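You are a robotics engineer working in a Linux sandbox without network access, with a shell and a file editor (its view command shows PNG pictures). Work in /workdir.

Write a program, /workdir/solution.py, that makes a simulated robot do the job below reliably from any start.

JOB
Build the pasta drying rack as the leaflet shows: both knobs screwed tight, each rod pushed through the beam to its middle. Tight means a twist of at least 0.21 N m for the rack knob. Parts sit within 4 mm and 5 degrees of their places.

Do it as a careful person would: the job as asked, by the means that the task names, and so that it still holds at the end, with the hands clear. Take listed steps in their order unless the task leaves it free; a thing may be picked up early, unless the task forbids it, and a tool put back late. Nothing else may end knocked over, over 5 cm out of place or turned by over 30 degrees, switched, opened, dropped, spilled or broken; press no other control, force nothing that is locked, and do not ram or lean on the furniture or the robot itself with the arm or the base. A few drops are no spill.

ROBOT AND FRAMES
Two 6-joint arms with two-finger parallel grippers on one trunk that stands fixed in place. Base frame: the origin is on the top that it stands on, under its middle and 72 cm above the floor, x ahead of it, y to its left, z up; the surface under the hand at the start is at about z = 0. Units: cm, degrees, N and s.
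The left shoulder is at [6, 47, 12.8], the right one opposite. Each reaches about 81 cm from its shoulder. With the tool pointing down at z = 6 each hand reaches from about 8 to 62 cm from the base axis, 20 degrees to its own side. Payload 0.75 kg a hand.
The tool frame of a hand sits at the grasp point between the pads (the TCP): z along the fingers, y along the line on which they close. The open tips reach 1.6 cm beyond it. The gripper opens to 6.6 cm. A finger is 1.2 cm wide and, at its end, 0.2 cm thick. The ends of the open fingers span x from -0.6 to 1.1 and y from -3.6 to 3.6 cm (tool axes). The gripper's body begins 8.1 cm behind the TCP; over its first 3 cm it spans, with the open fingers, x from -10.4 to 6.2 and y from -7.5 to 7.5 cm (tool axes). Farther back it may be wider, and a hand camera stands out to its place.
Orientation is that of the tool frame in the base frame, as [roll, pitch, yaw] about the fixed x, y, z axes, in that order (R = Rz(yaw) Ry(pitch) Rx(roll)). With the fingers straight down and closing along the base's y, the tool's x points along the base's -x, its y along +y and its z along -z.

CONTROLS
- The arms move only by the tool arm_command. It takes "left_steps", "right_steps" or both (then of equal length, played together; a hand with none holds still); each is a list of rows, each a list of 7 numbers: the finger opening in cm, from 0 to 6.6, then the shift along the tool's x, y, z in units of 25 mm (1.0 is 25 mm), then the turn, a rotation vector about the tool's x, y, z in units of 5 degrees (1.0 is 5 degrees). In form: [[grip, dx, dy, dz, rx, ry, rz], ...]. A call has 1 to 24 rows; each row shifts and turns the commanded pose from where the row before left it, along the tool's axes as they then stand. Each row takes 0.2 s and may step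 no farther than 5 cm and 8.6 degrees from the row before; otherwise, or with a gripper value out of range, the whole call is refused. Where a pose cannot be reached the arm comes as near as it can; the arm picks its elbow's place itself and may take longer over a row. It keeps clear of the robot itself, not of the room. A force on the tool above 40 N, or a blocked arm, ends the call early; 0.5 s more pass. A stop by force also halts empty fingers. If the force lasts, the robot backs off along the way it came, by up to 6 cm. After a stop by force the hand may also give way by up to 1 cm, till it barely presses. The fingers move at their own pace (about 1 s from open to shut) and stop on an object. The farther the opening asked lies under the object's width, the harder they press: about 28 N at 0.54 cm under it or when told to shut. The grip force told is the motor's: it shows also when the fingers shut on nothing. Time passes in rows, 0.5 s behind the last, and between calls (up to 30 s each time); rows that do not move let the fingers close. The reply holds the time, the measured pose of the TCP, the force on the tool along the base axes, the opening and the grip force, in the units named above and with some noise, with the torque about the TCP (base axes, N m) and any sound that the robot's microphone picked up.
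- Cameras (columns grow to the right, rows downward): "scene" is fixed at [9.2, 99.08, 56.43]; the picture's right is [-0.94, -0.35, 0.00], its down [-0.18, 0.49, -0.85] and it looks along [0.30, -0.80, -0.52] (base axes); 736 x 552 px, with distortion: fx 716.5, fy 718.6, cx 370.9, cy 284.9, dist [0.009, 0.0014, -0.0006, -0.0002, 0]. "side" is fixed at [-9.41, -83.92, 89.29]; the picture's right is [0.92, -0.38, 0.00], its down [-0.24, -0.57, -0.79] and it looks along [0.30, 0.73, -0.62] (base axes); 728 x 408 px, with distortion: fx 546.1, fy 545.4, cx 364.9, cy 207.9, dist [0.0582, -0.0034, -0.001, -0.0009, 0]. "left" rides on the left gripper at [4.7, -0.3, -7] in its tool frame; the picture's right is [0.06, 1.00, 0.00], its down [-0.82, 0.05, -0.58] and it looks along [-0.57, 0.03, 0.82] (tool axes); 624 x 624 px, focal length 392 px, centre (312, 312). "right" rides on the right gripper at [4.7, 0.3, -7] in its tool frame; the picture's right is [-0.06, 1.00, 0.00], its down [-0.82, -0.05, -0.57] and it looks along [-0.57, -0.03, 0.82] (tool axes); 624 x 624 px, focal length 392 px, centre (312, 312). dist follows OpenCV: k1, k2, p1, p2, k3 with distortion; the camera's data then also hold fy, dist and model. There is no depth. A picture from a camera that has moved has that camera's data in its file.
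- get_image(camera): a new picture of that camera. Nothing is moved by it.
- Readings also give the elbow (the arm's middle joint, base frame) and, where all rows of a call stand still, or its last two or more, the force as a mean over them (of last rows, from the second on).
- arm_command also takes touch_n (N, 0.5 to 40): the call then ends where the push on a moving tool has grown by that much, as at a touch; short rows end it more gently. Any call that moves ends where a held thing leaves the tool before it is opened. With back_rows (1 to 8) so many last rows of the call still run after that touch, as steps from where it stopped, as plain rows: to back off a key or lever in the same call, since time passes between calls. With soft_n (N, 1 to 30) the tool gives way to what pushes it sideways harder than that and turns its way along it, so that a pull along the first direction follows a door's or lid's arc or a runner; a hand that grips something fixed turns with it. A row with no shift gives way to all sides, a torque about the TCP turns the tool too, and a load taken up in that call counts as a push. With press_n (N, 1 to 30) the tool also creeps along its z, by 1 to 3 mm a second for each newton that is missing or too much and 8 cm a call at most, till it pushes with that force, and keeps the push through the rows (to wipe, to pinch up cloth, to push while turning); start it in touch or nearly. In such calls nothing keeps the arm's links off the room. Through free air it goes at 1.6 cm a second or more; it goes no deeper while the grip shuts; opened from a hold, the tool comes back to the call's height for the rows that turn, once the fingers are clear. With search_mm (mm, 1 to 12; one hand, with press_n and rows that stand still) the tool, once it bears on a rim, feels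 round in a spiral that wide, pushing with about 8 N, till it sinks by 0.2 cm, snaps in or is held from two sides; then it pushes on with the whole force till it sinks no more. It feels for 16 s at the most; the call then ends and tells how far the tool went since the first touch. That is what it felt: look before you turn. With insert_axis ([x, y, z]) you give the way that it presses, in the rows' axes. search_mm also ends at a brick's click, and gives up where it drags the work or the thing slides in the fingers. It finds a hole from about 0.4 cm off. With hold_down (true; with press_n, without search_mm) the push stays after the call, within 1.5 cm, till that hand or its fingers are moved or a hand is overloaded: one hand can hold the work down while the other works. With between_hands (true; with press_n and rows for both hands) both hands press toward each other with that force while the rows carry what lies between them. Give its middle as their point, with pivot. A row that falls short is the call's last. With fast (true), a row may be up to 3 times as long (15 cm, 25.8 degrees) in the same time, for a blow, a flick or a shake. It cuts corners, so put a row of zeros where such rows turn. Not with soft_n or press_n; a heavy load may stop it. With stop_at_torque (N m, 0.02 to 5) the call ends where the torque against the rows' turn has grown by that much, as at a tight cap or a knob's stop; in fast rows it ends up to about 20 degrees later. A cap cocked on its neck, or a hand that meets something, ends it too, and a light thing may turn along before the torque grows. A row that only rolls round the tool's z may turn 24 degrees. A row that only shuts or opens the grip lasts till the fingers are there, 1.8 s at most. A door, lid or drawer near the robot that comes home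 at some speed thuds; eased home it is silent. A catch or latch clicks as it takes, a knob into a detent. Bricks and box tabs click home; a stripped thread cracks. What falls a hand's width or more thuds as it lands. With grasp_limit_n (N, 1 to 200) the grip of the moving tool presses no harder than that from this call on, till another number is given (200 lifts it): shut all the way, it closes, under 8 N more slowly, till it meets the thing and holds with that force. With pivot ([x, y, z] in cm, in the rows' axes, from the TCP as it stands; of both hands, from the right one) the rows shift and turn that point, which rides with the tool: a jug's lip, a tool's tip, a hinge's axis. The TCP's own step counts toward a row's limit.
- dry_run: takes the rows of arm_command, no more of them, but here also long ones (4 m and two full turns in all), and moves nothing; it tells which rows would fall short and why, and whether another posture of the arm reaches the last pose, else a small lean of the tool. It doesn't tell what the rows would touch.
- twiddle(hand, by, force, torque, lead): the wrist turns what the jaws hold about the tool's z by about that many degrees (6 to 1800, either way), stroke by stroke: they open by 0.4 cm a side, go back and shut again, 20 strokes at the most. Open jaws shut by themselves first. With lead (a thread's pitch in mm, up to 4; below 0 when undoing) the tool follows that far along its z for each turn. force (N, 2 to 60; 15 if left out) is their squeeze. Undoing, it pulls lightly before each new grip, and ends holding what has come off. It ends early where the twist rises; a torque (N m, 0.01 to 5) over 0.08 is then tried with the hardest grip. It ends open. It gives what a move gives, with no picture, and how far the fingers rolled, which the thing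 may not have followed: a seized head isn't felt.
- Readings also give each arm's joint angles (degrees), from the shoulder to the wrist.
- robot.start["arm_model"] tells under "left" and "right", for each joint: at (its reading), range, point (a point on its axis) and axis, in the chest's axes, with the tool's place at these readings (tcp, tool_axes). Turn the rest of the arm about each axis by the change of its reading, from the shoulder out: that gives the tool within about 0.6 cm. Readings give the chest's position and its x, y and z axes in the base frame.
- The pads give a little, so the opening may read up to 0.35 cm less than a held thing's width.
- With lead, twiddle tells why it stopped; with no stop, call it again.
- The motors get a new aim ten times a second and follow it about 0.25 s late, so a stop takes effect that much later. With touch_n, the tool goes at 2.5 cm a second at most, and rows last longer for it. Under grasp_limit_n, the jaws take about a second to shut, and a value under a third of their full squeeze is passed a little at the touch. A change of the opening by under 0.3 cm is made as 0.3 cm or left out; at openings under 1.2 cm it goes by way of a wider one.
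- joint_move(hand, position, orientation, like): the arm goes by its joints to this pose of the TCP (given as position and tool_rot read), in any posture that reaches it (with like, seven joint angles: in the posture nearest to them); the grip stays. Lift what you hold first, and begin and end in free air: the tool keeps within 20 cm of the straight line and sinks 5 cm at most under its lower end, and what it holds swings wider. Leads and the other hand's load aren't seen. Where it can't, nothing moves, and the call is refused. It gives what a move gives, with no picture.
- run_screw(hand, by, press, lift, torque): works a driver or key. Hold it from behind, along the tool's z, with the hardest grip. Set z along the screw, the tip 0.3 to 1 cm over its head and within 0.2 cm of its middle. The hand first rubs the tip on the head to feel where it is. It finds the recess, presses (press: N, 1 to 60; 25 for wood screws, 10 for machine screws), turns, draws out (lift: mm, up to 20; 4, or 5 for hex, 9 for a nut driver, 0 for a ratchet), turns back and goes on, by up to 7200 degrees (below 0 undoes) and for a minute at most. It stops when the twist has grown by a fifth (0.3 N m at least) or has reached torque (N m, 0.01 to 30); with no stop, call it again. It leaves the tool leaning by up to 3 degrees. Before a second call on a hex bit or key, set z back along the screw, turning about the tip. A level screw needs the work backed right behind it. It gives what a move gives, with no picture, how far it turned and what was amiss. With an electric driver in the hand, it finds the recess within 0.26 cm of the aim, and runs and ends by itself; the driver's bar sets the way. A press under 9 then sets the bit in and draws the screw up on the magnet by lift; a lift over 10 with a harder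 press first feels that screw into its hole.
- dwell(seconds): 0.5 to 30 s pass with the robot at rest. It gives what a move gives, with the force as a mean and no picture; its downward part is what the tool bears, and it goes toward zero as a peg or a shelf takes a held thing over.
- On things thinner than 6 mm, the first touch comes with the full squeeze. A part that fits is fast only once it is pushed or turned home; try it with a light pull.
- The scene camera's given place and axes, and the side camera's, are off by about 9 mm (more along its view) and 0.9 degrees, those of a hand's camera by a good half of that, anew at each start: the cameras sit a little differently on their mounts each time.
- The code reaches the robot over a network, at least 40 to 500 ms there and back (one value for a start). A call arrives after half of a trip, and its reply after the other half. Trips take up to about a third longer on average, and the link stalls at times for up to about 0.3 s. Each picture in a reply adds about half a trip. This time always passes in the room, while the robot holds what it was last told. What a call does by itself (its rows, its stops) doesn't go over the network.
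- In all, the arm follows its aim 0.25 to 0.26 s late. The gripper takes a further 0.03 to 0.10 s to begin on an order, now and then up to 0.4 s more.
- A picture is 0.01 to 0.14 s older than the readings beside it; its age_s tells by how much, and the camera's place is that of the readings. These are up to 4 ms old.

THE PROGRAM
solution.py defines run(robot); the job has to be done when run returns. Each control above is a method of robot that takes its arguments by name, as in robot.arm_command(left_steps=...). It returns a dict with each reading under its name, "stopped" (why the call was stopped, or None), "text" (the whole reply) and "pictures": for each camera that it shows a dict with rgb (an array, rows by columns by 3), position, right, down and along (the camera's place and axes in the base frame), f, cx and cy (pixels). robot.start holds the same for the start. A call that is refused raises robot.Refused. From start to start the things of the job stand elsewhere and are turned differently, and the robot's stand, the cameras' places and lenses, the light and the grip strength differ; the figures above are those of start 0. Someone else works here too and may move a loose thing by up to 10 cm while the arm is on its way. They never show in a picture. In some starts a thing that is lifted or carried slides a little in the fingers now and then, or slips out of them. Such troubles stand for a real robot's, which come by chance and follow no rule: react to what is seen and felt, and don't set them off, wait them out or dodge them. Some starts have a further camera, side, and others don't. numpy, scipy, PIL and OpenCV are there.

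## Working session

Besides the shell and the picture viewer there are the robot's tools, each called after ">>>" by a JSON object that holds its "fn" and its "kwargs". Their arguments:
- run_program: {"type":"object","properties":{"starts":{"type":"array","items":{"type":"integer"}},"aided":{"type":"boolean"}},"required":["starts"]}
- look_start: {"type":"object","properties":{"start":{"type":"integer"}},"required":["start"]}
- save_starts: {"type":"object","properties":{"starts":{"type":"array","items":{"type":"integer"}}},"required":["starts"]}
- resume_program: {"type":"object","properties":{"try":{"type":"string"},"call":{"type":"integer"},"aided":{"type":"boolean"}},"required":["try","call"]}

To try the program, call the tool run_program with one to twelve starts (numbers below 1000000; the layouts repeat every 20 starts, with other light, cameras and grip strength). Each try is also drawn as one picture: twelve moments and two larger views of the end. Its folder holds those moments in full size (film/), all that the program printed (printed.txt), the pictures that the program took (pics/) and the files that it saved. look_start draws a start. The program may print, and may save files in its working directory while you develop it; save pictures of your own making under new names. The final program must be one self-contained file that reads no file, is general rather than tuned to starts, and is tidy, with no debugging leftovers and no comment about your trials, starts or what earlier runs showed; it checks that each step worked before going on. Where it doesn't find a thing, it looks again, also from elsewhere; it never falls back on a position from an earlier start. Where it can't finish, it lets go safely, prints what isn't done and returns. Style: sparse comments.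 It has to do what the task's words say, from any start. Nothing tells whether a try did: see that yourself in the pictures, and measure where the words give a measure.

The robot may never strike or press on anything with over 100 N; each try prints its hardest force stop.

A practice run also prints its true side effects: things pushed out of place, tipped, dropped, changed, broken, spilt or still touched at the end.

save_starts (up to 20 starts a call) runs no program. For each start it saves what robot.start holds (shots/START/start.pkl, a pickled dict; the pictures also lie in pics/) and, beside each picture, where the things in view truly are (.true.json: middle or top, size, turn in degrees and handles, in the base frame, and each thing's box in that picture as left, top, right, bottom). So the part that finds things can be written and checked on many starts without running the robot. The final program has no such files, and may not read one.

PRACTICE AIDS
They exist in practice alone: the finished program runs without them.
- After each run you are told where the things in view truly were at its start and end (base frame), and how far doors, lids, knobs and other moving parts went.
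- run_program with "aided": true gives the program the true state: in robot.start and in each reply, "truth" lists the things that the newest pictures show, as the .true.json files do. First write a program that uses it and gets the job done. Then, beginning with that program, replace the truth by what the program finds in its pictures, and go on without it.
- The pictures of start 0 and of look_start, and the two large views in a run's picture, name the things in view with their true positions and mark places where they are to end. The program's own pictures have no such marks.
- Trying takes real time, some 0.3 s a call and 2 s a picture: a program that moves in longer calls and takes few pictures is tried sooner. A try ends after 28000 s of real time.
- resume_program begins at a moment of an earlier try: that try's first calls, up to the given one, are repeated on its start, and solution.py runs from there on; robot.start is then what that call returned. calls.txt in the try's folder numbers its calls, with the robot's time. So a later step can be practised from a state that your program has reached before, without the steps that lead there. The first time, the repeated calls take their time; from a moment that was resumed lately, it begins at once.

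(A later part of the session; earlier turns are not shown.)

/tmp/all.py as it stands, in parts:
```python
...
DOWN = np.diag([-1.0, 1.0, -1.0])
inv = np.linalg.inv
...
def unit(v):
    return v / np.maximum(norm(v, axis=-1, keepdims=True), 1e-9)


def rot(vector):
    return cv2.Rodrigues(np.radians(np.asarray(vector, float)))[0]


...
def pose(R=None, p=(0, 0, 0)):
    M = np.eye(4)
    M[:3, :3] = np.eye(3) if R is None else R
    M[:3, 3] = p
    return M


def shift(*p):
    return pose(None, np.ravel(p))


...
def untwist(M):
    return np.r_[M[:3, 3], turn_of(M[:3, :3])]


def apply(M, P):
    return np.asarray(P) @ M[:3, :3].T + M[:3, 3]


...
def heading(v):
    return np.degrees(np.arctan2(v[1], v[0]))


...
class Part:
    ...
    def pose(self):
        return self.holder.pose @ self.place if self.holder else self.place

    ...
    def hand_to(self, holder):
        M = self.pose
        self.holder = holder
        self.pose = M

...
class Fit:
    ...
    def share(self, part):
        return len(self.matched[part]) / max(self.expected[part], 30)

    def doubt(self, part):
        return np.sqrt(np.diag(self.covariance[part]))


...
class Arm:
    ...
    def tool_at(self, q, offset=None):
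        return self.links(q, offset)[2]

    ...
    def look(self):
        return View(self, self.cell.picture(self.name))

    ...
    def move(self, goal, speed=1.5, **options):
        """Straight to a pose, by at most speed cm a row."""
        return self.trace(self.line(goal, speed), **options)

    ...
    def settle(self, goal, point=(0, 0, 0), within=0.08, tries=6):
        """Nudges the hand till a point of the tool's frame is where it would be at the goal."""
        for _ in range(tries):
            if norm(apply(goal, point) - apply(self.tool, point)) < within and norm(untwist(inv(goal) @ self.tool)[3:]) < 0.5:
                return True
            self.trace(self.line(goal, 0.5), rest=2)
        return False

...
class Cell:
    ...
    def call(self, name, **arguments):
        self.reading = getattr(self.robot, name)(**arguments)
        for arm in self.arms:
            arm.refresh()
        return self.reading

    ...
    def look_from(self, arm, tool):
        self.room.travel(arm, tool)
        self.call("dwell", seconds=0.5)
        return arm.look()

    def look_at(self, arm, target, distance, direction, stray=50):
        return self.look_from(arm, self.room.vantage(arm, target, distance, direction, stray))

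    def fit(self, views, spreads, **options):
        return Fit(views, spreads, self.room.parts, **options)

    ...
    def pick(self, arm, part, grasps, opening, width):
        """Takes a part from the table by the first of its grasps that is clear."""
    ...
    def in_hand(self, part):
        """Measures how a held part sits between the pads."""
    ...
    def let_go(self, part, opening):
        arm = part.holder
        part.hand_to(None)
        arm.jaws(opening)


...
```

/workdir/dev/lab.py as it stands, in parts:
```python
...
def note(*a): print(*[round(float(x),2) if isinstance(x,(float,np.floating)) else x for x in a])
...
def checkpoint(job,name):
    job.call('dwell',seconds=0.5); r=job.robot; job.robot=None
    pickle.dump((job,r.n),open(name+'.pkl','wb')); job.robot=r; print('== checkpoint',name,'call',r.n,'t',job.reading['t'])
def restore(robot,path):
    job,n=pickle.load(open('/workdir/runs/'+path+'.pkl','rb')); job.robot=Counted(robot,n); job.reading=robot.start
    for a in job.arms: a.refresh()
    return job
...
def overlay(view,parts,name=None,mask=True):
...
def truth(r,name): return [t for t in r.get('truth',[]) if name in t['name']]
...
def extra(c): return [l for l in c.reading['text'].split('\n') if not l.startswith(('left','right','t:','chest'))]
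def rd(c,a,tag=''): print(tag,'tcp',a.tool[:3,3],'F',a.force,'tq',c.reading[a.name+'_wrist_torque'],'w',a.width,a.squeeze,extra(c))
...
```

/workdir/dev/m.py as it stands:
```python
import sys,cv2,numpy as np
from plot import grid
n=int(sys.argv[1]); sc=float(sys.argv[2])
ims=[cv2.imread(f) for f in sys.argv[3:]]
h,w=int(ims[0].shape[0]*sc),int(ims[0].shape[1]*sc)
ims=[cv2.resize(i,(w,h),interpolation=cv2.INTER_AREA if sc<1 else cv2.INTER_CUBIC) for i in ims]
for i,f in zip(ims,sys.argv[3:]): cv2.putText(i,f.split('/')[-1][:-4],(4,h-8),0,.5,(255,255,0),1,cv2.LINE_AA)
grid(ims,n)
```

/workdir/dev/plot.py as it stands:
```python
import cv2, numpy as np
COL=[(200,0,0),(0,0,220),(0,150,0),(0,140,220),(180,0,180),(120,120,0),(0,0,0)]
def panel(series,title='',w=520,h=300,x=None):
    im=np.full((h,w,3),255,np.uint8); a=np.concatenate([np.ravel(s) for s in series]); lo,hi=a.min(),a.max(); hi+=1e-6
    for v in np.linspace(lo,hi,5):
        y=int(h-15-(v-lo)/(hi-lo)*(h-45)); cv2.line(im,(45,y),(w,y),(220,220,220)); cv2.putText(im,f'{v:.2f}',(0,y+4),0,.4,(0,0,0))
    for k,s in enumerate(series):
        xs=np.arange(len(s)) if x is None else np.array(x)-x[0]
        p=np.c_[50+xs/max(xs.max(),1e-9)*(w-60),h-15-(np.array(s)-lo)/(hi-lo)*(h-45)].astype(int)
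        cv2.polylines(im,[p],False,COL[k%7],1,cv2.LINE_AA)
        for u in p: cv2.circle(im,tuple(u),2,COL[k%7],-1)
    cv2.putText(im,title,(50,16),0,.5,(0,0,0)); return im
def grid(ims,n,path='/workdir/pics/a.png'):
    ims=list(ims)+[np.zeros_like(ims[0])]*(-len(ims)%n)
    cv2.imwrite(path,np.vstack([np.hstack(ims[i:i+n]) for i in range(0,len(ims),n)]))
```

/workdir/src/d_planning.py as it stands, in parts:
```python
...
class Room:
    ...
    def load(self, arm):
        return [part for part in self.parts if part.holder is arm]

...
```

```bash
cd /workdir; head -22 runs/028_start0/printed.txt | cut -c1-170;  python dev/m.py 2 0.9 runs/028_start0/a?.png
```

```text
 tcp [15.2  33.29  2.3 ] F [ 0.2 -0.1  4.2] tq [0.06, -0.05, -0.03] w 2.9 28.0 []
[ 0.13 -0.04  1.1 ]
 j6 -150.0 tcp [-0.03 -0.01  2.55] [ 0.4  0.  -1.4] [0.04, -0.11, 0.01] 2.83 [([31.7, 44.0, 27.9], -140.0)] [-83.0]
1.0 j6 -150.1 tcp [-0.15  0.03  1.93] [ 3.5 -0.4  2.4] [0.04, 0.1, 0.0] 2.83 [([31.6, 44.0, 27.3], -140.0)] [-83.0]
0.7 j6 -149.9 tcp [-0.13  0.03  1.74] [1.9 0.3 7.8] [-0.04, 0.26, -0.01] 2.83 [([31.6, 44.0, 27.1], -140.0)] [-83.0]
0.4 j6 -150.0 tcp [-0.02 -0.03  1.74] [ 0.7 -0.5 14.9] [-0.01, 0.19, 0.0] 2.83 [([31.7, 44.0, 27.1], -140.0)] [-83.0]
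fwd j6 149.6 tcp [-0.04 -0.02  1.56] [-0.5  0.  10.4] [-0.02, -0.11, 0.02] 2.8 [([31.7, 44.1, 27.0], -80.0)] [-83.0]
fwd j6 149.4 tcp [ 0.   -0.05  1.42] [-3.4 -0.1 -0.2] [0.05, -0.04, 0.02] 2.8 [([31.6, 44.0, 27.0], -20.0)] [-83.0]
fwd j6 149.1 tcp [-0.24  0.08  1.56] [-1.8  0.4  0. ] [0.18, 0.06, 0.03] 2.83 [([31.4, 44.1, 26.9], 41.0)] [-83.0]
fwd j6 149.9 tcp [ 0.11 -0.    1.3 ] [ 0.  -0.8 -0.8] [0.04, 0.08, 0.08] 2.8 [([31.6, 44.0, 26.7], 101.0)] [-83.0]
fwd j6 149.3 tcp [-0.1  -0.    1.38] [ 1.5 -0.1  0.9] [-0.22, -0.01, 0.05] 2.83 [([31.7, 44.1, 26.7], 161.0)] [-83.0]
fwd j6 149.3 tcp [ 0.14 -0.1   1.05] [-0.9 -0.2 -0.6] [0.12, 0.06, 0.04] 2.8 [([31.7, 43.9, 26.6], -138.0)] [-83.0]
fwd j6 149.6 tcp [-0.14  0.    0.99] [ 2.5 -0.9 -0.2] [0.19, -0.05, 0.04] 2.8 [([31.5, 44.0, 26.5], -78.0)] [-83.0]
STOPPED arm_command stopped in row 6 (left hand): the torque grew by the amount asked; the commanded pose is now the measured one
fwd j6 -95.3 tcp [0.04 0.02 1.11] [ 0.5  0.7 -0.1] [-0.02, -0.18, -0.1] 2.8 [([31.7, 44.1, 26.5], -133.0)] [-83.0]
step j6 -99.0 tcp [0.17 0.03 1.1 ] [ 2.2 -0.2  4.2] [0.02, 0.15, 0.14] 2.83 [([31.8, 44.1, 26.5], -135.0)] [-84.0]
step j6 -96.2 tcp [0.17 0.03 1.1 ] [ 2.4 -1.4  0.4] [-0.04, -0.02, 0.19] 2.8 [([31.8, 44.1, 26.5], -137.0)] [-84.0]
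step j6 -93.3 tcp [0.17 0.06 1.09] [ 1.5 -0.1 -0.5] [-0.01, 0.01, 0.23] 2.8 [([31.8, 44.1, 26.5], -139.0)] [-84.0]
step j6 -90.6 tcp [0.17 0.07 1.09] [ 3.  -0.5  2.6] [-0.07, 0.1, 0.23] 2.8 [([31.8, 44.1, 26.5], -141.0)] [-84.0]
step j6 -88.0 tcp [0.15 0.07 1.09] [2.6 0.4 1.7] [-0.05, 0.09, 0.23] 2.8 [([31.8, 44.1, 26.5], -143.0)] [-84.0]
step j6 -84.9 tcp [0.13 0.07 1.11] [-0.2  0.   0.4] [0.02, -0.17, 0.3] 2.8 [([31.8, 44.1, 26.5], -145.0)] [-84.0]
step j6 -82.2 tcp [0.14 0.07 1.09] [ 1.3 -0.4  0.9] [0.01, 0.09, 0.29] 2.8 [([31.8, 44.1, 26.5], -148.0)] [-84.0]
```

View /workdir/pics/a.png

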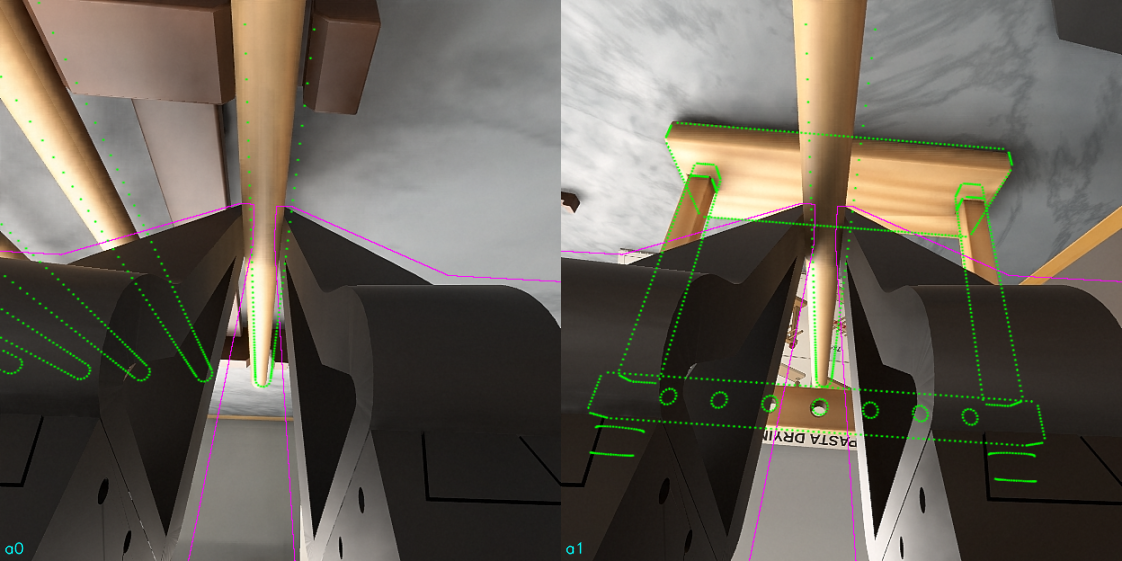

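```bash
cd /workdir; cat > solution.py <<'E'
import sys; sys.path.insert(0,'/workdir/dev')
from lab import *
def run(robot):
    c=restore(robot,'028_start0/rod'); L,R=c.arms; room=c.room; base=c.base; beam=c.beam
    rod=[r for r in c.rods if r.holder][0]
    def holding(*o):
        ax=rod.place[:3,0]; y=unit(Y-ax*ax[1]); F=pose(np.c_[ax,y,np.cross(ax,y)],rod.place[:3,3]+12*ax)
        return beam.pose@shift(-1.4,0,0)@shift(o)@inv(F)
    def t(tag):
        T=c.robot.last; g=lambda n:[(x['centre'],x['yaw'],x['tilt']) for x in truth(T,n) if n!='rod' or x['centre'][2]>5]
        print(tag,'tip',apply(inv(beam.pose@shift(-1.4,0,0))@rod.pose,12*X),'F',L.force,g('base'),g('beam'),g('rod'),extra(c) or '')
    p0=rod.place; f=c.in_hand(rod); note('hand',f.share(rod),untwist(inv(p0)@rod.place),f.doubt(rod))
    for k,o in enumerate([(-2,0,-1),(-.7,0,-.8)]):
        L.move(holding(*o),.5,rest=2); v=L.look(); b0=base.pose; e0=beam.pose
        f=c.fit([v],{base:(.4,.4,.1,.1,.1,1),beam:(.3,.3,.1,.2,.5,.8)}); note('fit',f.share(base),f.share(beam),untwist(inv(b0)@base.pose),untwist(inv(e0)@beam.pose),f.doubt(beam)); overlay(v,room.parts,f'a{k}.png')
    g=holding(-.4,0,0); L.move(g,.3); L.settle(g,apply(rod.place,12*X)); overlay(L.look(),room.parts,'a2.png'); t('hover')
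    checkpoint(c,'hover')
    for x in (0,.3,.6,1,1.5,2,2.5,3,4,5):
        L.move(holding(x,0,0),.15,free=False); t(x)
        b=truth(c.robot.last,'beam')[0]
        if b['centre'][0]>34.8: break
    overlay(L.look(),room.parts,'a3.png')
E
```

```text
(no output)
```

>>> {"fn": "resume_program", "kwargs": {"try": "028_start0", "call": 314, "aided": true}}

```text
start 0: the program ran to its end; ended at 647 s after 25 calls; force stops 0; side effects: none; picture: runs/029_start0/film.png
truly, at the start (base frame, cm): drying rack base middle [34.4, 22.9, 1.3], turned -83.0 degrees; drilled beam middle [48.3, 23.4, 1.4], turned -91.0 degrees; rack post middle [39.4, 53.5, 1.1], turned -108.0 degrees; rack post middle [35.2, 44.5, 1.1], turned -93.0 degrees; drying rod middle [36.2, -1.1, 1.7], turned -94.0 degrees; drying rod middle [35.2, -5.0, 1.7], turned -94.0 degrees; drying rod middle [35.4, -9.1, 1.7], turned -94.0 degrees; drying rod middle [35.5, -13.1, 1.7], turned -94.0 degrees; drying rod middle [34.5, -17.0, 1.7], turned -94.0 degrees; drying rod middle [34.4, -21.0, 1.7], turned -94.0 degrees; drying rod middle [33.5, -25.0, 1.7], turned -94.0 degrees; rack knob middle [17.8, 19.3, 1.2], turned 52.0 degrees; rack knob middle [14.2, 33.3, 1.2], turned 30.0 degrees; rod rest middle [35.0, -13.1, 1.0], turned -94.0 degrees; press barrel middle [32.0, -34.5, 4.8], turned -90.0 degrees; bronze pasta die middle [23.5, -34.0, 0.8], turned 0.0 degrees
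truly, at the end (base frame, cm): drying rack base middle [33.3, 30.2, 1.3], turned -83.0 degrees; drilled beam middle [33.3, 30.2, 23.9], turned -83.0 degrees; rack post middle [31.7, 44.1, 13.5], turned -175.0 degrees; rack post middle [34.9, 16.3, 13.5], turned -84.0 degrees; drying rod middle [36.3, -2.0, 1.7], turned -94.0 degrees; drying rod middle [35.3, -5.8, 1.7], turned -94.0 degrees; drying rod middle [35.6, -9.9, 1.7], turned -93.0 degrees; drying rod middle [35.7, -13.9, 1.7], turned -94.0 degrees; drying rod middle [34.8, -17.8, 1.7], turned -93.0 degrees; drying rod middle [34.7, -21.9, 1.7], turned -94.0 degrees; drying rod middle [33.8, -25.8, 1.7], turned -94.0 degrees; rack knob middle [34.9, 16.3, 26.5], turned 139.0 degrees; rack knob middle [31.7, 44.1, 26.5], turned -133.0 degrees; press barrel middle [32.0, -34.5, 4.8], turned -90.0 degrees; bronze pasta die middle [23.5, -34.0, 0.8], turned 0.0 degrees; pasta dough middle [42.0, -34.0, 3.5], turned 0.0 degrees
hand 0.0 [-0.   -0.19  0.   -0.32  0.   -0.13] [0.4  0.15 0.46 0.37 4.   0.56]
fit 0.93 0.83 [-0.08 -0.06  0.05  0.01  0.01 -0.83] [-0.11 -0.13  0.06 -0.01  0.17  0.01] [0.22 0.07 0.04 0.2  0.46 0.8 ]
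fit 0.94 0.53 [0.02 0.03 0.01 0.01 0.01 0.03] [-0.   -0.1   0.01  0.    0.01  0.02] [0.22 0.07 0.04 0.2  0.5  0.8 ]
hover tip [-0.39  0.85 -2.33] F [ 0.8  0.3 -1.9] [([33.3, 30.2, 1.3], -83.0, 0)] [([33.3, 30.2, 23.9], -83.0, 0)] [] 
== checkpoint hover call 328 t 613.9
0 tip [-0.06  1.38 -1.18] F [-0.1  0.6 -2.7] [([33.3, 30.2, 1.3], -83.0, 0)] [([33.3, 30.2, 23.9], -83.0, 0)] [] 
0.3 tip [ 0.31  0.83 -1.29] F [-0.7  1.2 -1. ] [([33.3, 30.2, 1.3], -83.0, 0)] [([33.3, 30.2, 23.9], -83.0, 0)] [] 
0.6 tip [ 0.59  0.77 -1.29] F [ 0.3  2.2 -2.6] [([33.3, 30.2, 1.3], -83.0, 0)] [([33.3, 30.2, 23.9], -83.0, 0)] [] 
1 tip [ 0.89  0.77 -1.28] F [-0.2  1.2 -1.4] [([33.3, 30.2, 1.3], -83.0, 0)] [([33.3, 30.2, 23.9], -83.0, 0)] [] 
1.5 tip [ 1.55  0.84 -1.36] F [-0.1  2.3 -1.8] [([33.3, 30.2, 1.3], -83.0, 0)] [([33.3, 30.2, 23.9], -83.0, 0)] [] 
2 tip [ 2.    0.74 -1.38] F [-0.9  1.3 -1.8] [([33.3, 30.2, 1.3], -83.0, 0)] [([33.3, 30.2, 23.9], -83.0, 0)] [] 
2.5 tip [ 2.63  0.76 -1.39] F [-1.7  1.1 -2. ] [([33.3, 30.2, 1.3], -83.0, 0)] [([33.3, 30.2, 23.9], -83.0, 0)] [] 
3 tip [ 3.15  0.8  -1.31] F [-0.5  0.9 -1.5] [([33.3, 30.2, 1.3], -83.0, 0)] [([33.3, 30.2, 23.9], -83.0, 0)] [] 
4 tip [ 4.16  0.84 -1.46] F [-0.5  0.  -0.9] [([33.3, 30.2, 1.3], -83.0, 0)] [([33.3, 30.2, 23.9], -83.0, 0)] [] 
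5 tip [ 5.09  0.77 -1.26] F [-0.6  0.7 -1.7] [([33.3, 30.2, 1.3], -83.0, 0)] [([33.3, 30.2, 23.9], -83.0, 0)] []
```

```bash
cd /workdir; head -5 runs/029_start0/printed.txt | cut -c1-250;  python dev/m.py 2 0.9 runs/029_start0/a?.png
```

```text
hand 0.0 [-0.   -0.19  0.   -0.32  0.   -0.13] [0.4  0.15 0.46 0.37 4.   0.56]
fit 0.93 0.83 [-0.08 -0.06  0.05  0.01  0.01 -0.83] [-0.11 -0.13  0.06 -0.01  0.17  0.01] [0.22 0.07 0.04 0.2  0.46 0.8 ]
fit 0.94 0.53 [0.02 0.03 0.01 0.01 0.01 0.03] [-0.   -0.1   0.01  0.    0.01  0.02] [0.22 0.07 0.04 0.2  0.5  0.8 ]
hover tip [-0.39  0.85 -2.33] F [ 0.8  0.3 -1.9] [([33.3, 30.2, 1.3], -83.0, 0)] [([33.3, 30.2, 23.9], -83.0, 0)] [] 
== checkpoint hover call 328 t 613.9
```

View /workdir/pics/a.png

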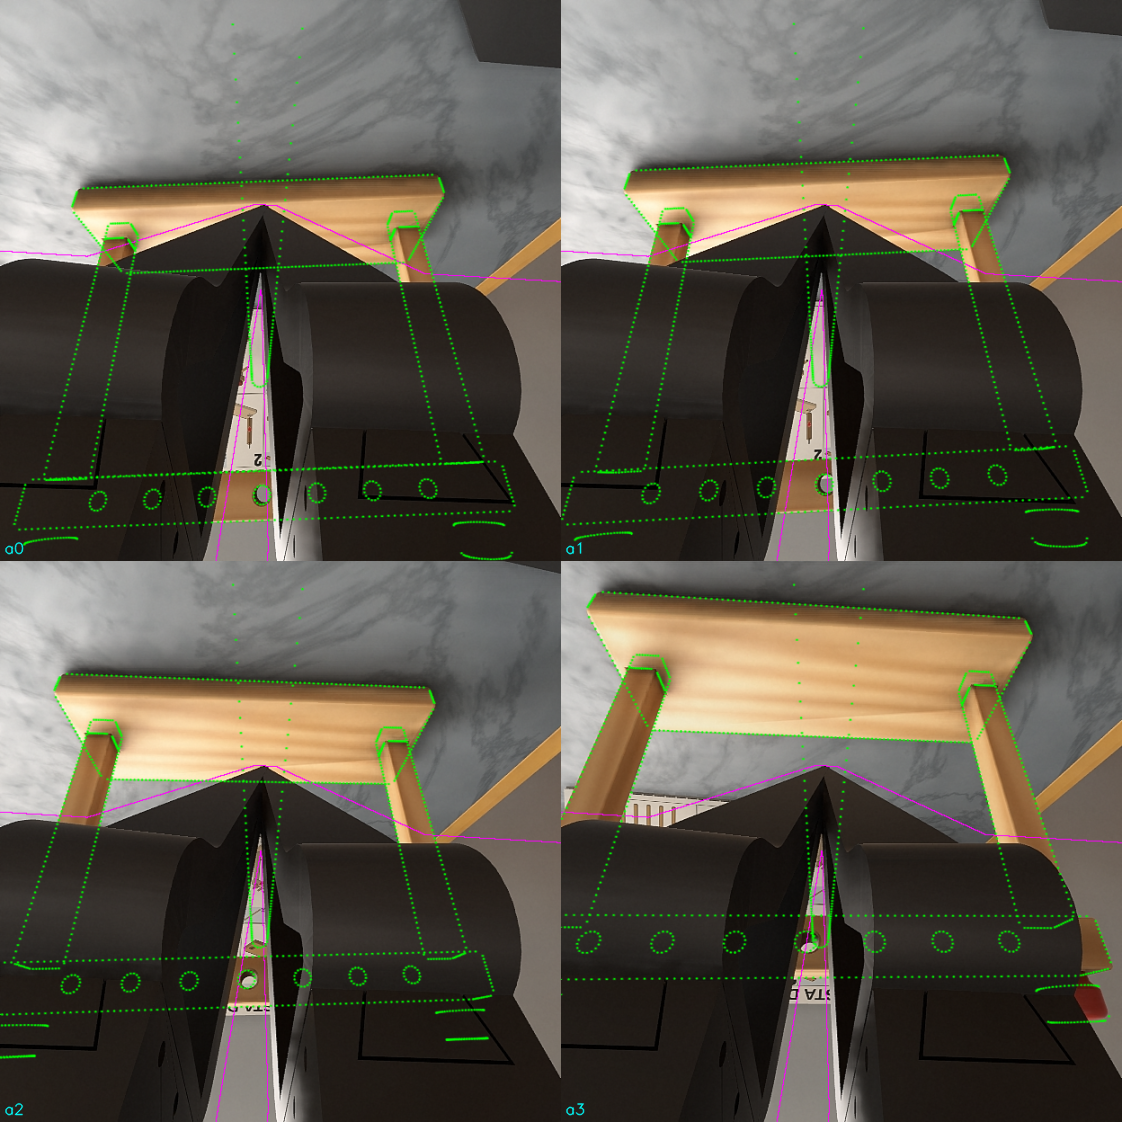

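```bash
cd /workdir; cat >> dev/lab.py <<'E'
def resync(c,a):
    T=a.tool_at(a.read_joints,0)
    c.call('joint_move',hand=a.name,position=T[:3,3].round(4).tolist(),orientation=Rotation.from_matrix(T[:3,:3]).as_euler('xyz',degrees=True).round(4).tolist()); a.command=T
E
python - <<'E'
s=open('solution.py').read()
s=s.replace("""c=restore(robot,'028_start0/rod');""","""c=restore(robot,'028_start0/knobs');""")
s=s.replace("""    rod=[r for r in c.rods if r.holder][0]
""","""    note(L.joints,inv(L.command)@L.tool_at(L.read_joints,0)); resync(c,L)
    rod=max(c.rods,key=lambda p:p.pose[1,3])
    def grasps(p):
        for lean,roll in itertools.product((25,),(0,-10,-20,-30,-40)): yield pose(rot(heading(p.pose[:3,0])*Z)@rot(roll*X)@rot(-lean*Y)@DOWN,apply(p.pose,-3.5*X))@shift(-.6*Z)
    c.pick(L,rod,grasps,2.8,.9); rd(c,L,'rod')
    L.move(shift(8*Z)@L.tool,rest=2)
""")
s=s.replace("    p0=rod.place;","    c.look_from(L,holding(-4,0,-1)); p0=rod.place;")
open('solution.py','w').write(s)
E
```

```text
(no output)
```

>>> {"fn": "resume_program", "kwargs": {"try": "028_start0", "call": 297, "aided": true}}

```text
start 0: the program ran to its end; ended at 610 s after 37 calls; force stops 0; side effects: dr rod0 is still touched; picture: runs/030_start0/film.png
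truly, at the start (base frame, cm): drying rack base middle [34.4, 22.9, 1.3], turned -83.0 degrees; drilled beam middle [48.3, 23.4, 1.4], turned -91.0 degrees; rack post middle [39.4, 53.5, 1.1], turned -108.0 degrees; rack post middle [35.2, 44.5, 1.1], turned -93.0 degrees; drying rod middle [36.2, -1.1, 1.7], turned -94.0 degrees; drying rod middle [35.2, -5.0, 1.7], turned -94.0 degrees; drying rod middle [35.4, -9.1, 1.7], turned -94.0 degrees; drying rod middle [35.5, -13.1, 1.7], turned -94.0 degrees; drying rod middle [34.5, -17.0, 1.7], turned -94.0 degrees; drying rod middle [34.4, -21.0, 1.7], turned -94.0 degrees; drying rod middle [33.5, -25.0, 1.7], turned -94.0 degrees; rack knob middle [17.8, 19.3, 1.2], turned 52.0 degrees; rack knob middle [14.2, 33.3, 1.2], turned 30.0 degrees; rod rest middle [35.0, -13.1, 1.0], turned -94.0 degrees; press barrel middle [32.0, -34.5, 4.8], turned -90.0 degrees; bronze pasta die middle [23.5, -34.0, 0.8], turned 0.0 degrees
truly, at the end (base frame, cm): drying rack base middle [33.3, 30.2, 1.3], turned -83.0 degrees; drilled beam middle [33.4, 30.2, 23.9], turned -83.0 degrees; rack post middle [31.8, 44.1, 13.5], turned -175.0 degrees; rack post middle [35.0, 16.3, 13.5], turned -84.0 degrees; drying rod middle [24.8, 28.9, 23.9], turned -82.0 degrees; drying rod middle [35.1, -5.0, 1.7], turned -94.0 degrees; drying rod middle [35.3, -9.1, 1.7], turned -94.0 degrees; drying rod middle [35.4, -13.1, 1.7], turned -94.0 degrees; drying rod middle [34.4, -17.1, 1.7], turned -94.0 degrees; drying rod middle [34.3, -21.1, 1.7], turned -94.0 degrees; drying rod middle [33.5, -24.9, 1.7], turned -94.0 degrees; rack knob middle [35.1, 16.3, 26.5], turned 139.0 degrees; rack knob middle [31.8, 44.1, 26.5], turned -133.0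 degrees; press barrel middle [32.0, -34.5, 4.8], turned -90.0 degrees; bronze pasta die middle [23.5, -34.0, 0.8], turned 0.0 degrees; pasta dough middle [42.0, -34.0, 3.5], turned 0.0 degrees
[ -6.19 -14.52  86.56   0.35 107.58 -65.55] [[ 1.   -0.08  0.    0.06]
 [ 0.08  1.   -0.    0.09]
 [-0.    0.    1.    0.04]
 [ 0.    0.    0.    1.  ]]
rod tcp [33.27 -0.85  2.5 ] F [-2.   4.8  5.8] tq [-0.06, -0.04, 0.02] w 0.88 27.9 []
hand 0.93 [ 0.15 -0.07 -0.25 -0.23  4.14 -0.21] [0.36 0.01 0.04 0.32 0.26 0.04]
fit 0.96 0.54 [-0.08 -0.02  0.07  0.06 -0.01 -0.77] [ 0.08 -0.16  0.05 -0.01  0.04  0.01] [0.25 0.09 0.05 0.2  0.47 0.8 ]
fit 0.94 0.6 [-0.01  0.01 -0.    0.05 -0.    0.01] [ 0.02 -0.05 -0.02 -0.02  0.06  0.  ] [0.25 0.08 0.05 0.2  0.48 0.8 ]
hover tip [-0.43  0.03  0.02] F [ 0.4  1.4 -1.3] [([33.3, 30.2, 1.3], -83.0, 0)] [([33.3, 30.2, 23.9], -83.0, 0)] [([19.5, 28.3, 23.9], -83.0, 11)] 
== checkpoint hover call 323 t 593.6
0 tip [-0.12 -0.11 -0.02] F [-0.1 -2.6  1.2] [([33.3, 30.2, 1.3], -83.0, 0)] [([33.3, 30.2, 23.9], -83.0, 0)] [([19.8, 28.2, 23.9], -83.0, 12)] 
0.3 tip [ 0.22 -0.1  -0.02] F [-1.7 -1.5 -0.4] [([33.3, 30.2, 1.3], -83.0, 0)] [([33.3, 30.2, 23.9], -83.0, 0)] [([20.1, 28.3, 23.9], -83.0, 11)] 
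0.6 tip [ 0.57 -0.01 -0.01] F [-1.5 -0.8  0.9] [([33.3, 30.2, 1.3], -83.0, 0)] [([33.6, 30.2, 23.9], -83.0, 1)] [([20.5, 28.3, 23.9], -82.0, 11)] 
1 tip [ 0.91 -0.07 -0.02] F [-0.1 -2.6  0.5] [([33.3, 30.2, 1.3], -83.0, 0)] [([33.2, 30.2, 23.9], -83.0, 0)] [([20.8, 28.4, 23.9], -82.0, 11)] 
1.5 tip [ 1.39 -0.07  0.01] F [-0.1 -1.5  0.5] [([33.3, 30.2, 1.3], -83.0, 0)] [([33.3, 30.2, 23.9], -83.0, 0)] [([21.3, 28.4, 23.9], -82.0, 11)] 
2 tip [ 1.95 -0.03  0.04] F [-0.2 -3.1  1.5] [([33.3, 30.2, 1.3], -83.0, 0)] [([33.3, 30.2, 23.9], -83.0, 0)] [([21.8, 28.6, 24.0], -82.0, 11)] 
2.5 tip [ 2.42 -0.04  0.06] F [ 0.1 -1.2  0.7] [([33.3, 30.2, 1.3], -83.0, 0)] [([33.3, 30.2, 23.9], -83.0, 0)] [([22.3, 28.6, 23.9], -82.0, 11)] 
3 tip [ 3.01 -0.07  0.07] F [ 0.  -2.3  0.9] [([33.3, 30.2, 1.3], -83.0, 0)] [([33.4, 30.2, 23.9], -83.0, 0)] [([22.9, 28.7, 24.0], -82.0, 12)] 
4 tip [4.   0.02 0.05] F [0.2 0.2 0.1] [([33.3, 30.2, 1.3], -83.0, 0)] [([33.3, 30.2, 23.9], -83.0, 0)] [([23.9, 28.9, 23.9], -82.0, 11)] 
5 tip [ 4.99  0.01 -0.08] F [-0.6  0.6  0.6] [([33.3, 30.2, 1.3], -83.0, 0)] [([33.4, 30.2, 23.9], -83.0, 0)] [([24.8, 28.9, 23.9], -82.0, 11)]
```

```bash
cd /workdir; head -10 runs/030_start0/printed.txt | cut -c1-250;  python dev/m.py 4 0.6 runs/030_start0/a?.png
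```

```text
[ -6.19 -14.52  86.56   0.35 107.58 -65.55] [[ 1.   -0.08  0.    0.06]
 [ 0.08  1.   -0.    0.09]
 [-0.    0.    1.    0.04]
 [ 0.    0.    0.    1.  ]]
rod tcp [33.27 -0.85  2.5 ] F [-2.   4.8  5.8] tq [-0.06, -0.04, 0.02] w 0.88 27.9 []
hand 0.93 [ 0.15 -0.07 -0.25 -0.23  4.14 -0.21] [0.36 0.01 0.04 0.32 0.26 0.04]
fit 0.96 0.54 [-0.08 -0.02  0.07  0.06 -0.01 -0.77] [ 0.08 -0.16  0.05 -0.01  0.04  0.01] [0.25 0.09 0.05 0.2  0.47 0.8 ]
fit 0.94 0.6 [-0.01  0.01 -0.    0.05 -0.    0.01] [ 0.02 -0.05 -0.02 -0.02  0.06  0.  ] [0.25 0.08 0.05 0.2  0.48 0.8 ]
hover tip [-0.43  0.03  0.02] F [ 0.4  1.4 -1.3] [([33.3, 30.2, 1.3], -83.0, 0)] [([33.3, 30.2, 23.9], -83.0, 0)] [([19.5, 28.3, 23.9], -83.0, 11)] 
== checkpoint hover call 323 t 593.6
```

View /workdir/pics/a.png

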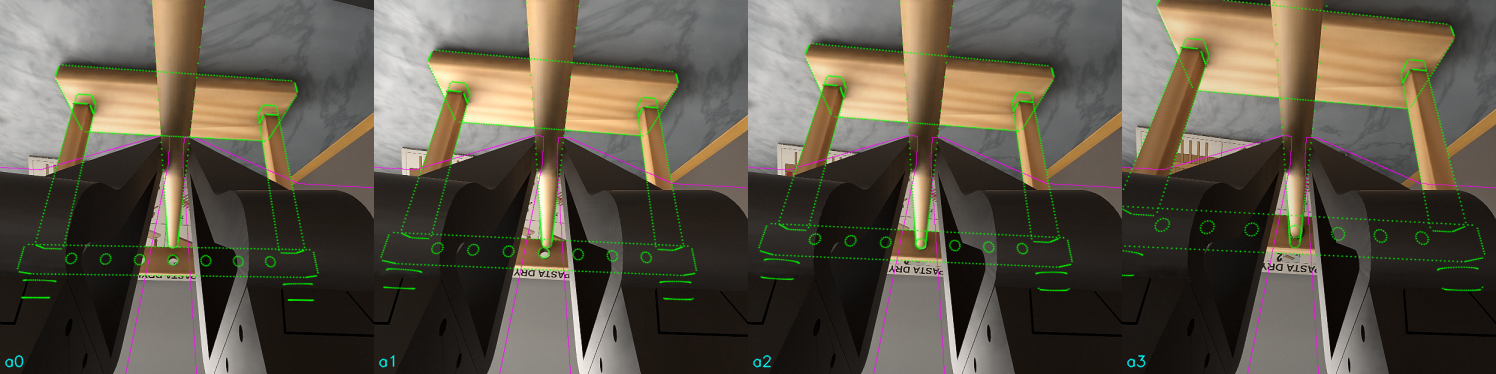

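```bash
cd /workdir; cat > solution.py <<'E'
import sys; sys.path.insert(0,'/workdir/dev')
from lab import *
def run(robot):
    c=restore(robot,'030_start0/hover'); L,R=c.arms; room=c.room; base=c.base; beam=c.beam
    rod=[r for r in c.rods if r.holder][0]; note(L.width,untwist(inv(L.command)@L.tool_at(L.read_joints,0)))
    def holding(*o):
        ax=rod.place[:3,0]; y=unit(Y-ax*ax[1]); F=pose(np.c_[ax,y,np.cross(ax,y)],rod.place[:3,3]+12*ax)
        return beam.pose@shift(-1.4,0,0)@shift(o)@inv(F)
    def t(tag):
        T=c.robot.last; g=lambda n:[(x['centre'],x['yaw'],x['tilt']) for x in truth(T,n) if n!='rod' or x['centre'][2]>5]
        print(tag,'tip',apply(inv(beam.pose@shift(-1.4,0,0))@rod.pose,12*X),'F',L.force,g('base'),g('beam'),g('rod'),extra(c) or '')
    L.look()
    for x in (1,4,7,9,11,12,13,13.4):
        L.move(holding(x,0,0),.3,free=False); t(x)
    overlay(L.look(),room.parts,'a0.png')
    c.let_go(rod,2.4); t('open'); rod.hand_to(base); L.move(L.tool@shift(-5*Z)); t('away')
    v=c.look_at(L,rod.pose[:3,3],22,-Z,15); p0=rod.pose; e0=beam.pose
    f=c.fit([v],{beam:(.3,.3,.1,.2,.5,.8),rod:(1,.3,.1,.1,1,1)}); note('fit',f.share(beam),f.share(rod),untwist(inv(beam.pose)@rod.pose),f.doubt(rod),f.doubt(beam)); overlay(v,room.parts,'a1.png'); t('seen')
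    checkpoint(c,'one')
E
```

```text
(no output)
```

>>> {"fn": "resume_program", "kwargs": {"try": "030_start0", "call": 323, "aided": true}}

```text
start 0: the program ran to its end; ended at 621 s after 16 calls; force stops 0; side effects: none; picture: runs/031_start0/film.png
truly, at the start (base frame, cm): drying rack base middle [34.4, 22.9, 1.3], turned -83.0 degrees; drilled beam middle [48.3, 23.4, 1.4], turned -91.0 degrees; rack post middle [39.4, 53.5, 1.1], turned -108.0 degrees; rack post middle [35.2, 44.5, 1.1], turned -93.0 degrees; drying rod middle [36.2, -1.1, 1.7], turned -94.0 degrees; drying rod middle [35.2, -5.0, 1.7], turned -94.0 degrees; drying rod middle [35.4, -9.1, 1.7], turned -94.0 degrees; drying rod middle [35.5, -13.1, 1.7], turned -94.0 degrees; drying rod middle [34.5, -17.0, 1.7], turned -94.0 degrees; drying rod middle [34.4, -21.0, 1.7], turned -94.0 degrees; drying rod middle [33.5, -25.0, 1.7], turned -94.0 degrees; rack knob middle [17.8, 19.3, 1.2], turned 52.0 degrees; rack knob middle [14.2, 33.3, 1.2], turned 30.0 degrees; rod rest middle [35.0, -13.1, 1.0], turned -94.0 degrees; press barrel middle [32.0, -34.5, 4.8], turned -90.0 degrees; bronze pasta die middle [23.5, -34.0, 0.8], turned 0.0 degrees
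truly, at the end (base frame, cm): drying rack base middle [33.3, 30.2, 1.3], turned -83.0 degrees; drilled beam middle [33.3, 30.2, 23.9], turned -83.0 degrees; rack post middle [31.7, 44.1, 13.5], turned -174.0 degrees; rack post middle [34.9, 16.3, 13.5], turned -84.0 degrees; drying rod middle [30.1, 30.2, 3.1], turned -82.0 degrees; drying rod middle [35.1, -5.0, 1.7], turned -94.0 degrees; drying rod middle [35.3, -9.1, 1.7], turned -94.0 degrees; drying rod middle [35.4, -13.1, 1.7], turned -94.0 degrees; drying rod middle [34.4, -17.1, 1.7], turned -94.0 degrees; drying rod middle [34.3, -21.1, 1.7], turned -94.0 degrees; drying rod middle [33.5, -24.9, 1.7], turned -94.0 degrees; rack knob middle [34.9, 16.3, 26.5], turned 139.0 degrees; rack knob middle [31.7, 44.1, 26.5], turned -133.0 degrees; press barrel middle [32.0, -34.5, 4.8], turned -90.0 degrees; bronze pasta die middle [23.5, -34.0, 0.8], turned 0.0 degrees; pasta dough middle [42.0, -34.0, 3.5], turned 0.0 degrees
0.88 [ 0.22  0.14  0.23 -0.98  0.17  0.22]
1 tip [ 0.73 -0.13 -0.03] F [-2.6 -2.1  1.4] [([33.3, 30.2, 1.3], -83.0, 0)] [([33.9, 30.2, 23.9], -83.0, 1)] [([20.6, 28.3, 24.2], -83.0, 12)] 
4 tip [ 3.75 -0.29 -0.02] F [-2.5  0.7  1.4] [([33.5, 30.2, 1.9], -83.0, 7)] [([36.7, 30.6, 24.3], -83.0, 8)] [([23.6, 28.6, 24.3], -84.0, 14)] 
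7 tip [ 6.75 -0.22 -0.27] F [-2.   0.1 -1.1] [([33.8, 30.3, 2.5], -83.0, 13)] [([39.5, 30.9, 24.4], -83.0, 15)] [([26.6, 29.1, 24.2], -85.0, 14)] 
9 tip [ 8.73 -0.2  -0.31] F [-2.3  2.7 -2.5] [([34.0, 30.3, 2.9], -83.0, 18)] [([41.3, 31.1, 24.3], -83.0, 19)] [([28.6, 29.3, 24.2], -85.0, 14)] 
11 tip [10.77 -0.18 -0.22] F [-2.7  0.4 -1.4] [([34.2, 30.3, 3.2], -83.0, 22)] [([43.1, 31.3, 24.0], -83.0, 23)] [([30.6, 29.6, 24.3], -85.0, 15)] 
12 tip [11.87  0.04 -0.17] F [-1.2  1.8 -1.3] [([33.3, 30.2, 1.3], -83.0, 0)] [([33.3, 30.2, 23.9], -83.0, 0)] [([31.1, 29.8, 25.6], -89.0, 34)] 
13 tip [12.78 -0.07 -0.21] F [-3.2  2.2 -0.4] [([33.3, 30.2, 1.3], -83.0, 0)] [([33.8, 30.2, 23.9], -83.0, 1)] [([32.0, 29.8, 25.7], -89.0, 34)] 
13.4 tip [13.12 -0.14 -0.16] F [-4.   2.   0.1] [([33.3, 30.2, 1.3], -83.0, 0)] [([34.0, 30.3, 23.9], -83.0, 2)] [([32.3, 29.8, 25.7], -89.0, 34)] 
open tip [13.12 -0.14 -0.16] F [ 0.2  1.  -0.1] [([33.3, 30.2, 1.3], -83.0, 0)] [([33.3, 30.2, 23.9], -83.0, 0)] [([29.8, 29.9, 5.7], -87.0, 29)] ['heard: thud, thud']
away tip [13.12 -0.14 -0.16] F [ 1.  -0.1 -1.2] [([33.3, 30.2, 1.3], -83.0, 0)] [([33.3, 30.2, 23.9], -83.0, 0)] [] 
fit 0.1 0.21 [-0.11  0.03 -0.15  0.22  0.02  1.1 ] [1.   0.07 0.1  0.1  1.   0.52] [0.08 0.3  0.1  0.2  0.5  0.41]
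seen tip [13.29  0.26 -0.16] F [-2.5  0.5 -4.5] [([33.3, 30.2, 1.3], -83.0, 0)] [([33.3, 30.2, 23.9], -83.0, 0)] [] 
== checkpoint one call 339 t 620.4
```

```bash
cd /workdir; python dev/m.py 2 0.9 runs/031_start0/a?.png
```

```text
(no output)
```

View /workdir/pics/a.png

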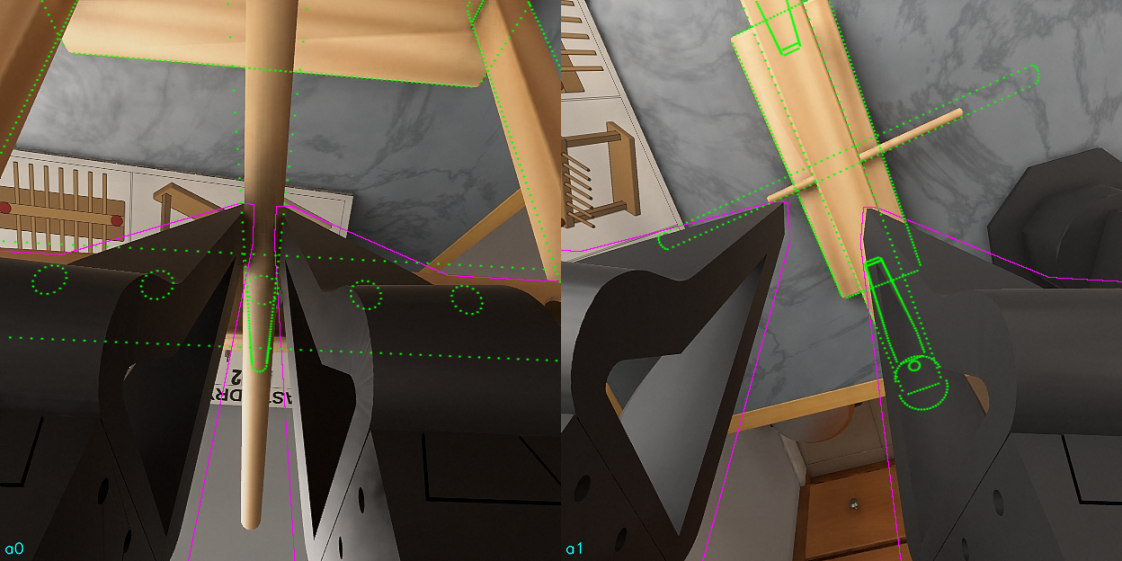

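```bash
cd /workdir; cat runs/016_start0/solution.py | head -30; python - <<'E'
import pickle,numpy as np
for s in range(20):
    r=pickle.load(open(f'/workdir/shots/{s}/start.pkl','rb'))
    print(s,r['left_position'],r['left_tool_rot'],r['right_position'],r['right_tool_rot'],r['left_width'],list(r['pictures']),r['pictures']['left']['rgb'].shape,r['pictures']['left']['f'],r['pictures']['right']['f'])
E
grep -l "def calib" runs/*/solution.py dev/*.py; stat -c '%y %n' runs/02[3-9]_start0/solution.py runs/02[3-9]_start0/film.png | sort | cut -c12-19,36-
```

```text
import sys; sys.path.insert(0,'/workdir/dev')
from lab import *
def run(robot):
    c=Cell(robot); t=truth(robot.start,'rack base')[0]; L,R=c.arms
    base=Part('base',pose(rot(Z*((t['yaw']+180)%180-90)),t['centre']))
    R.follow([R.posture(pose(DOWN,[28,-20,22]))])
    calib(c,base)
    pickle.dump(([(a.bias,a.mount,a.offset) for a in c.arms],base.pose),open('cal.pkl','wb'))
    goto(R,pose(DOWN,[26,-24,20])); L.jaws(0); log={}; rng=np.random.default_rng(0)
    for name,G,tip,d in (('post',pose(rot(Z*-83)@rot(-50*Y)@rot(Z*180)@DOWN,[36,10,12]),[-4.7,0,5.2],-Z),('rod',pose(rot(-25*Y)@DOWN,[17,28,24]),[-13.6,0,6.3],X),('beam',pose(DOWN,[33,26,29]),[0,14,1],-Z)):
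        goto(L,G); e=[];f=[]
        for k in range(5):
            H=shift(rng.normal(size=3)*.4)@G
            for i in range(4): L.move(H,.5); e.append(apply(L.tool,tip)-apply(H,tip))
            for i in range(3): H=shift(d*.3)@H; L.move(H,.15); f.append(apply(L.tool,tip)-apply(H,tip))
        log[name+' settle x4']=e; log[name+' advance x3']=f; print(L.lag.T)
    pickle.dump(log,open('log.pkl','wb'))
0 [32.1, 39.45, 34.52] [179.8, -0.6, -179.9] [28.91, 0.4, 21.54] [-179.2, -0.4, -179.7] 6.61 ['scene', 'right', 'left', 'side'] (624, 624, 3) 392.0 392.0
1 [28.92, 30.29, 33.37] [179.5, -0.5, 180.0] [39.56, -46.99, 20.35] [-179.9, -0.8, -179.8] 6.61 ['scene', 'right', 'left', 'side'] (624, 624, 3) 392.0 392.0
2 [31.09, 16.71, 26.77] [179.3, -0.6, 179.8] [34.77, -5.82, 21.53] [-179.2, -0.6, -179.8] 6.6 ['scene', 'right', 'left', 'side'] (624, 624, 3) 392.0 392.0
3 [29.23, 19.96, 28.56] [179.3, -0.6, 179.9] [28.5, -4.47, 24.61] [-179.2, -0.5, -179.7] 6.59 ['scene', 'right', 'left', 'side'] (624, 624, 3) 392.0 392.0
4 [30.79, 17.26, 25.81] [179.3, -0.6, 179.8] [34.74, -6.46, 21.69] [-179.3, -0.5, -179.9] 6.6 ['scene', 'right', 'left', 'side'] (624, 624, 3) 392.0 392.0
5 [35.27, 30.09, 26.11] [179.5, -0.6, 179.8] [28.73, -2.89, 23.76] [-179.2, -0.4, -179.8] 6.6 ['scene', 'right', 'left', 'side'] (624, 624, 3) 392.0 392.0
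6 [27.96, 31.19, 34.19] [179.6, -0.4, 179.9] [28.87, -0.21, 21.5] [-179.1, -0.5, -179.8] 6.59 ['scene', 'right', 'left', 'side'] (624, 624, 3) 392.0 392.0
7 [34.45, 29.33, 27.87] [179.5, -0.5, 179.9] [34.45, -7.54, 21.55] [-179.2, -0.7, -179.7] 6.6 ['scene', 'right', 'left', 'side'] (624, 624, 3) 392.0 392.0
8 [30.92, 44.17, 33.03] [179.9, -0.5, -179.9] [39.58, -46.95, 20.33] [-179.9, -0.8, -180.0] 6.6 ['scene', 'right', 'left', 'side'] (624, 624, 3) 392.0 392.0
9 [42.01, 28.73, 21.73] [179.6, -0.7, 179.8] [34.06, -8.86, 21.59] [-179.4, -0.6, -179.8] 6.61 ['scene', 'right', 'left', 'side'] (624, 624, 3) 392.0 392.0
10 [29.22, 19.93, 28.33] [179.4, -0.6, 179.8] [34.31, -8.1, 21.56] [-179.2, -0.6, -179.9] 6.61 ['scene', 'right', 'left', 'side'] (624, 624, 3) 392.0 392.0
11 [35.78, 21.52, 21.72] [179.4, -0.6, 179.8] [33.09, -12.1, 21.65] [-179.3, -0.5, -179.7] 6.6 ['scene', 'right', 'left', 'side'] (624, 624, 3) 392.0 392.0
12 [29.11, 37.9, 27.88] [179.7, -0.7, -180.0] [39.61, -47.06, 20.39] [180.0, -0.6, 179.9] 6.6 ['scene', 'right', 'left', 'side'] (624, 624, 3) 392.0 392.0
13 [41.43, 29.94, 21.67] [179.6, -0.8, 179.8] [28.27, -5.7, 26.59] [-179.2, -0.5, -179.8] 6.6 ['scene', 'right', 'left', 'side'] (624, 624, 3) 392.0 392.0
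14 [28.41, 30.76, 34.09] [179.5, -0.6, 180.0] [28.84, -0.72, 21.54] [-179.1, -0.4, -179.8] 6.59 ['scene', 'right', 'left', 'side'] (624, 624, 3) 392.0 392.0
15 [29.72, 19.18, 27.9] [179.3, -0.6, 179.8] [35.18, -3.41, 21.5] [-179.1, -0.6, -179.8] 6.59 ['scene', 'right', 'left', 'side'] (624, 624, 3) 392.0 392.0
16 [28.19, 21.36, 29.11] [179.4, -0.5, 179.8] [34.06, -9.09, 21.57] [-179.2, -0.6, -179.8] 6.6 ['scene', 'right', 'left', 'side'] (624, 624, 3) 392.0 392.0
17 [28.28, 21.22, 31.58] [179.4, -0.6, 179.8] [33.91, -9.73, 24.38] [-179.3, -0.5, -179.7] 6.6 ['scene', 'right', 'left', 'side'] (624, 624, 3) 392.0 392.0
18 [26.26, 37.58, 32.69] [179.6, -0.6, 180.0] [39.55, -47.0, 20.34] [-179.9, -0.8, -179.8] 6.6 ['scene', 'right', 'left', 'side'] (624, 624, 3) 392.0 392.0
19 [31.88, 15.1, 21.69] [179.2, -0.6, 179.7] [33.84, -10.01, 21.61] [-179.2, -0.6, -179.8] 6.6 ['scene', 'right', 'left', 'side'] (624, 624, 3) 392.0 392.0
00:00:00 runs/023_start0/film.png
00:00:00 runs/024_start0/film.png
00:00:00 runs/025_start0/film.png
00:00:00 runs/026_start0/film.png
00:00:00 runs/027_start0/film.png
00:00:00 runs/028_start0/film.png
00:00:00 runs/029_start0/film.png
12:34:41 runs/023_start0/solution.py
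12:39:22 runs/024_start0/solution.py
12:49:52 runs/025_start0/solution.py
12:54:55 runs/026_start0/solution.py
12:57:49 runs/027_start0/solution.py
12:58:55 runs/028_start0/solution.py
13:03:52 runs/029_start0/solution.py
```

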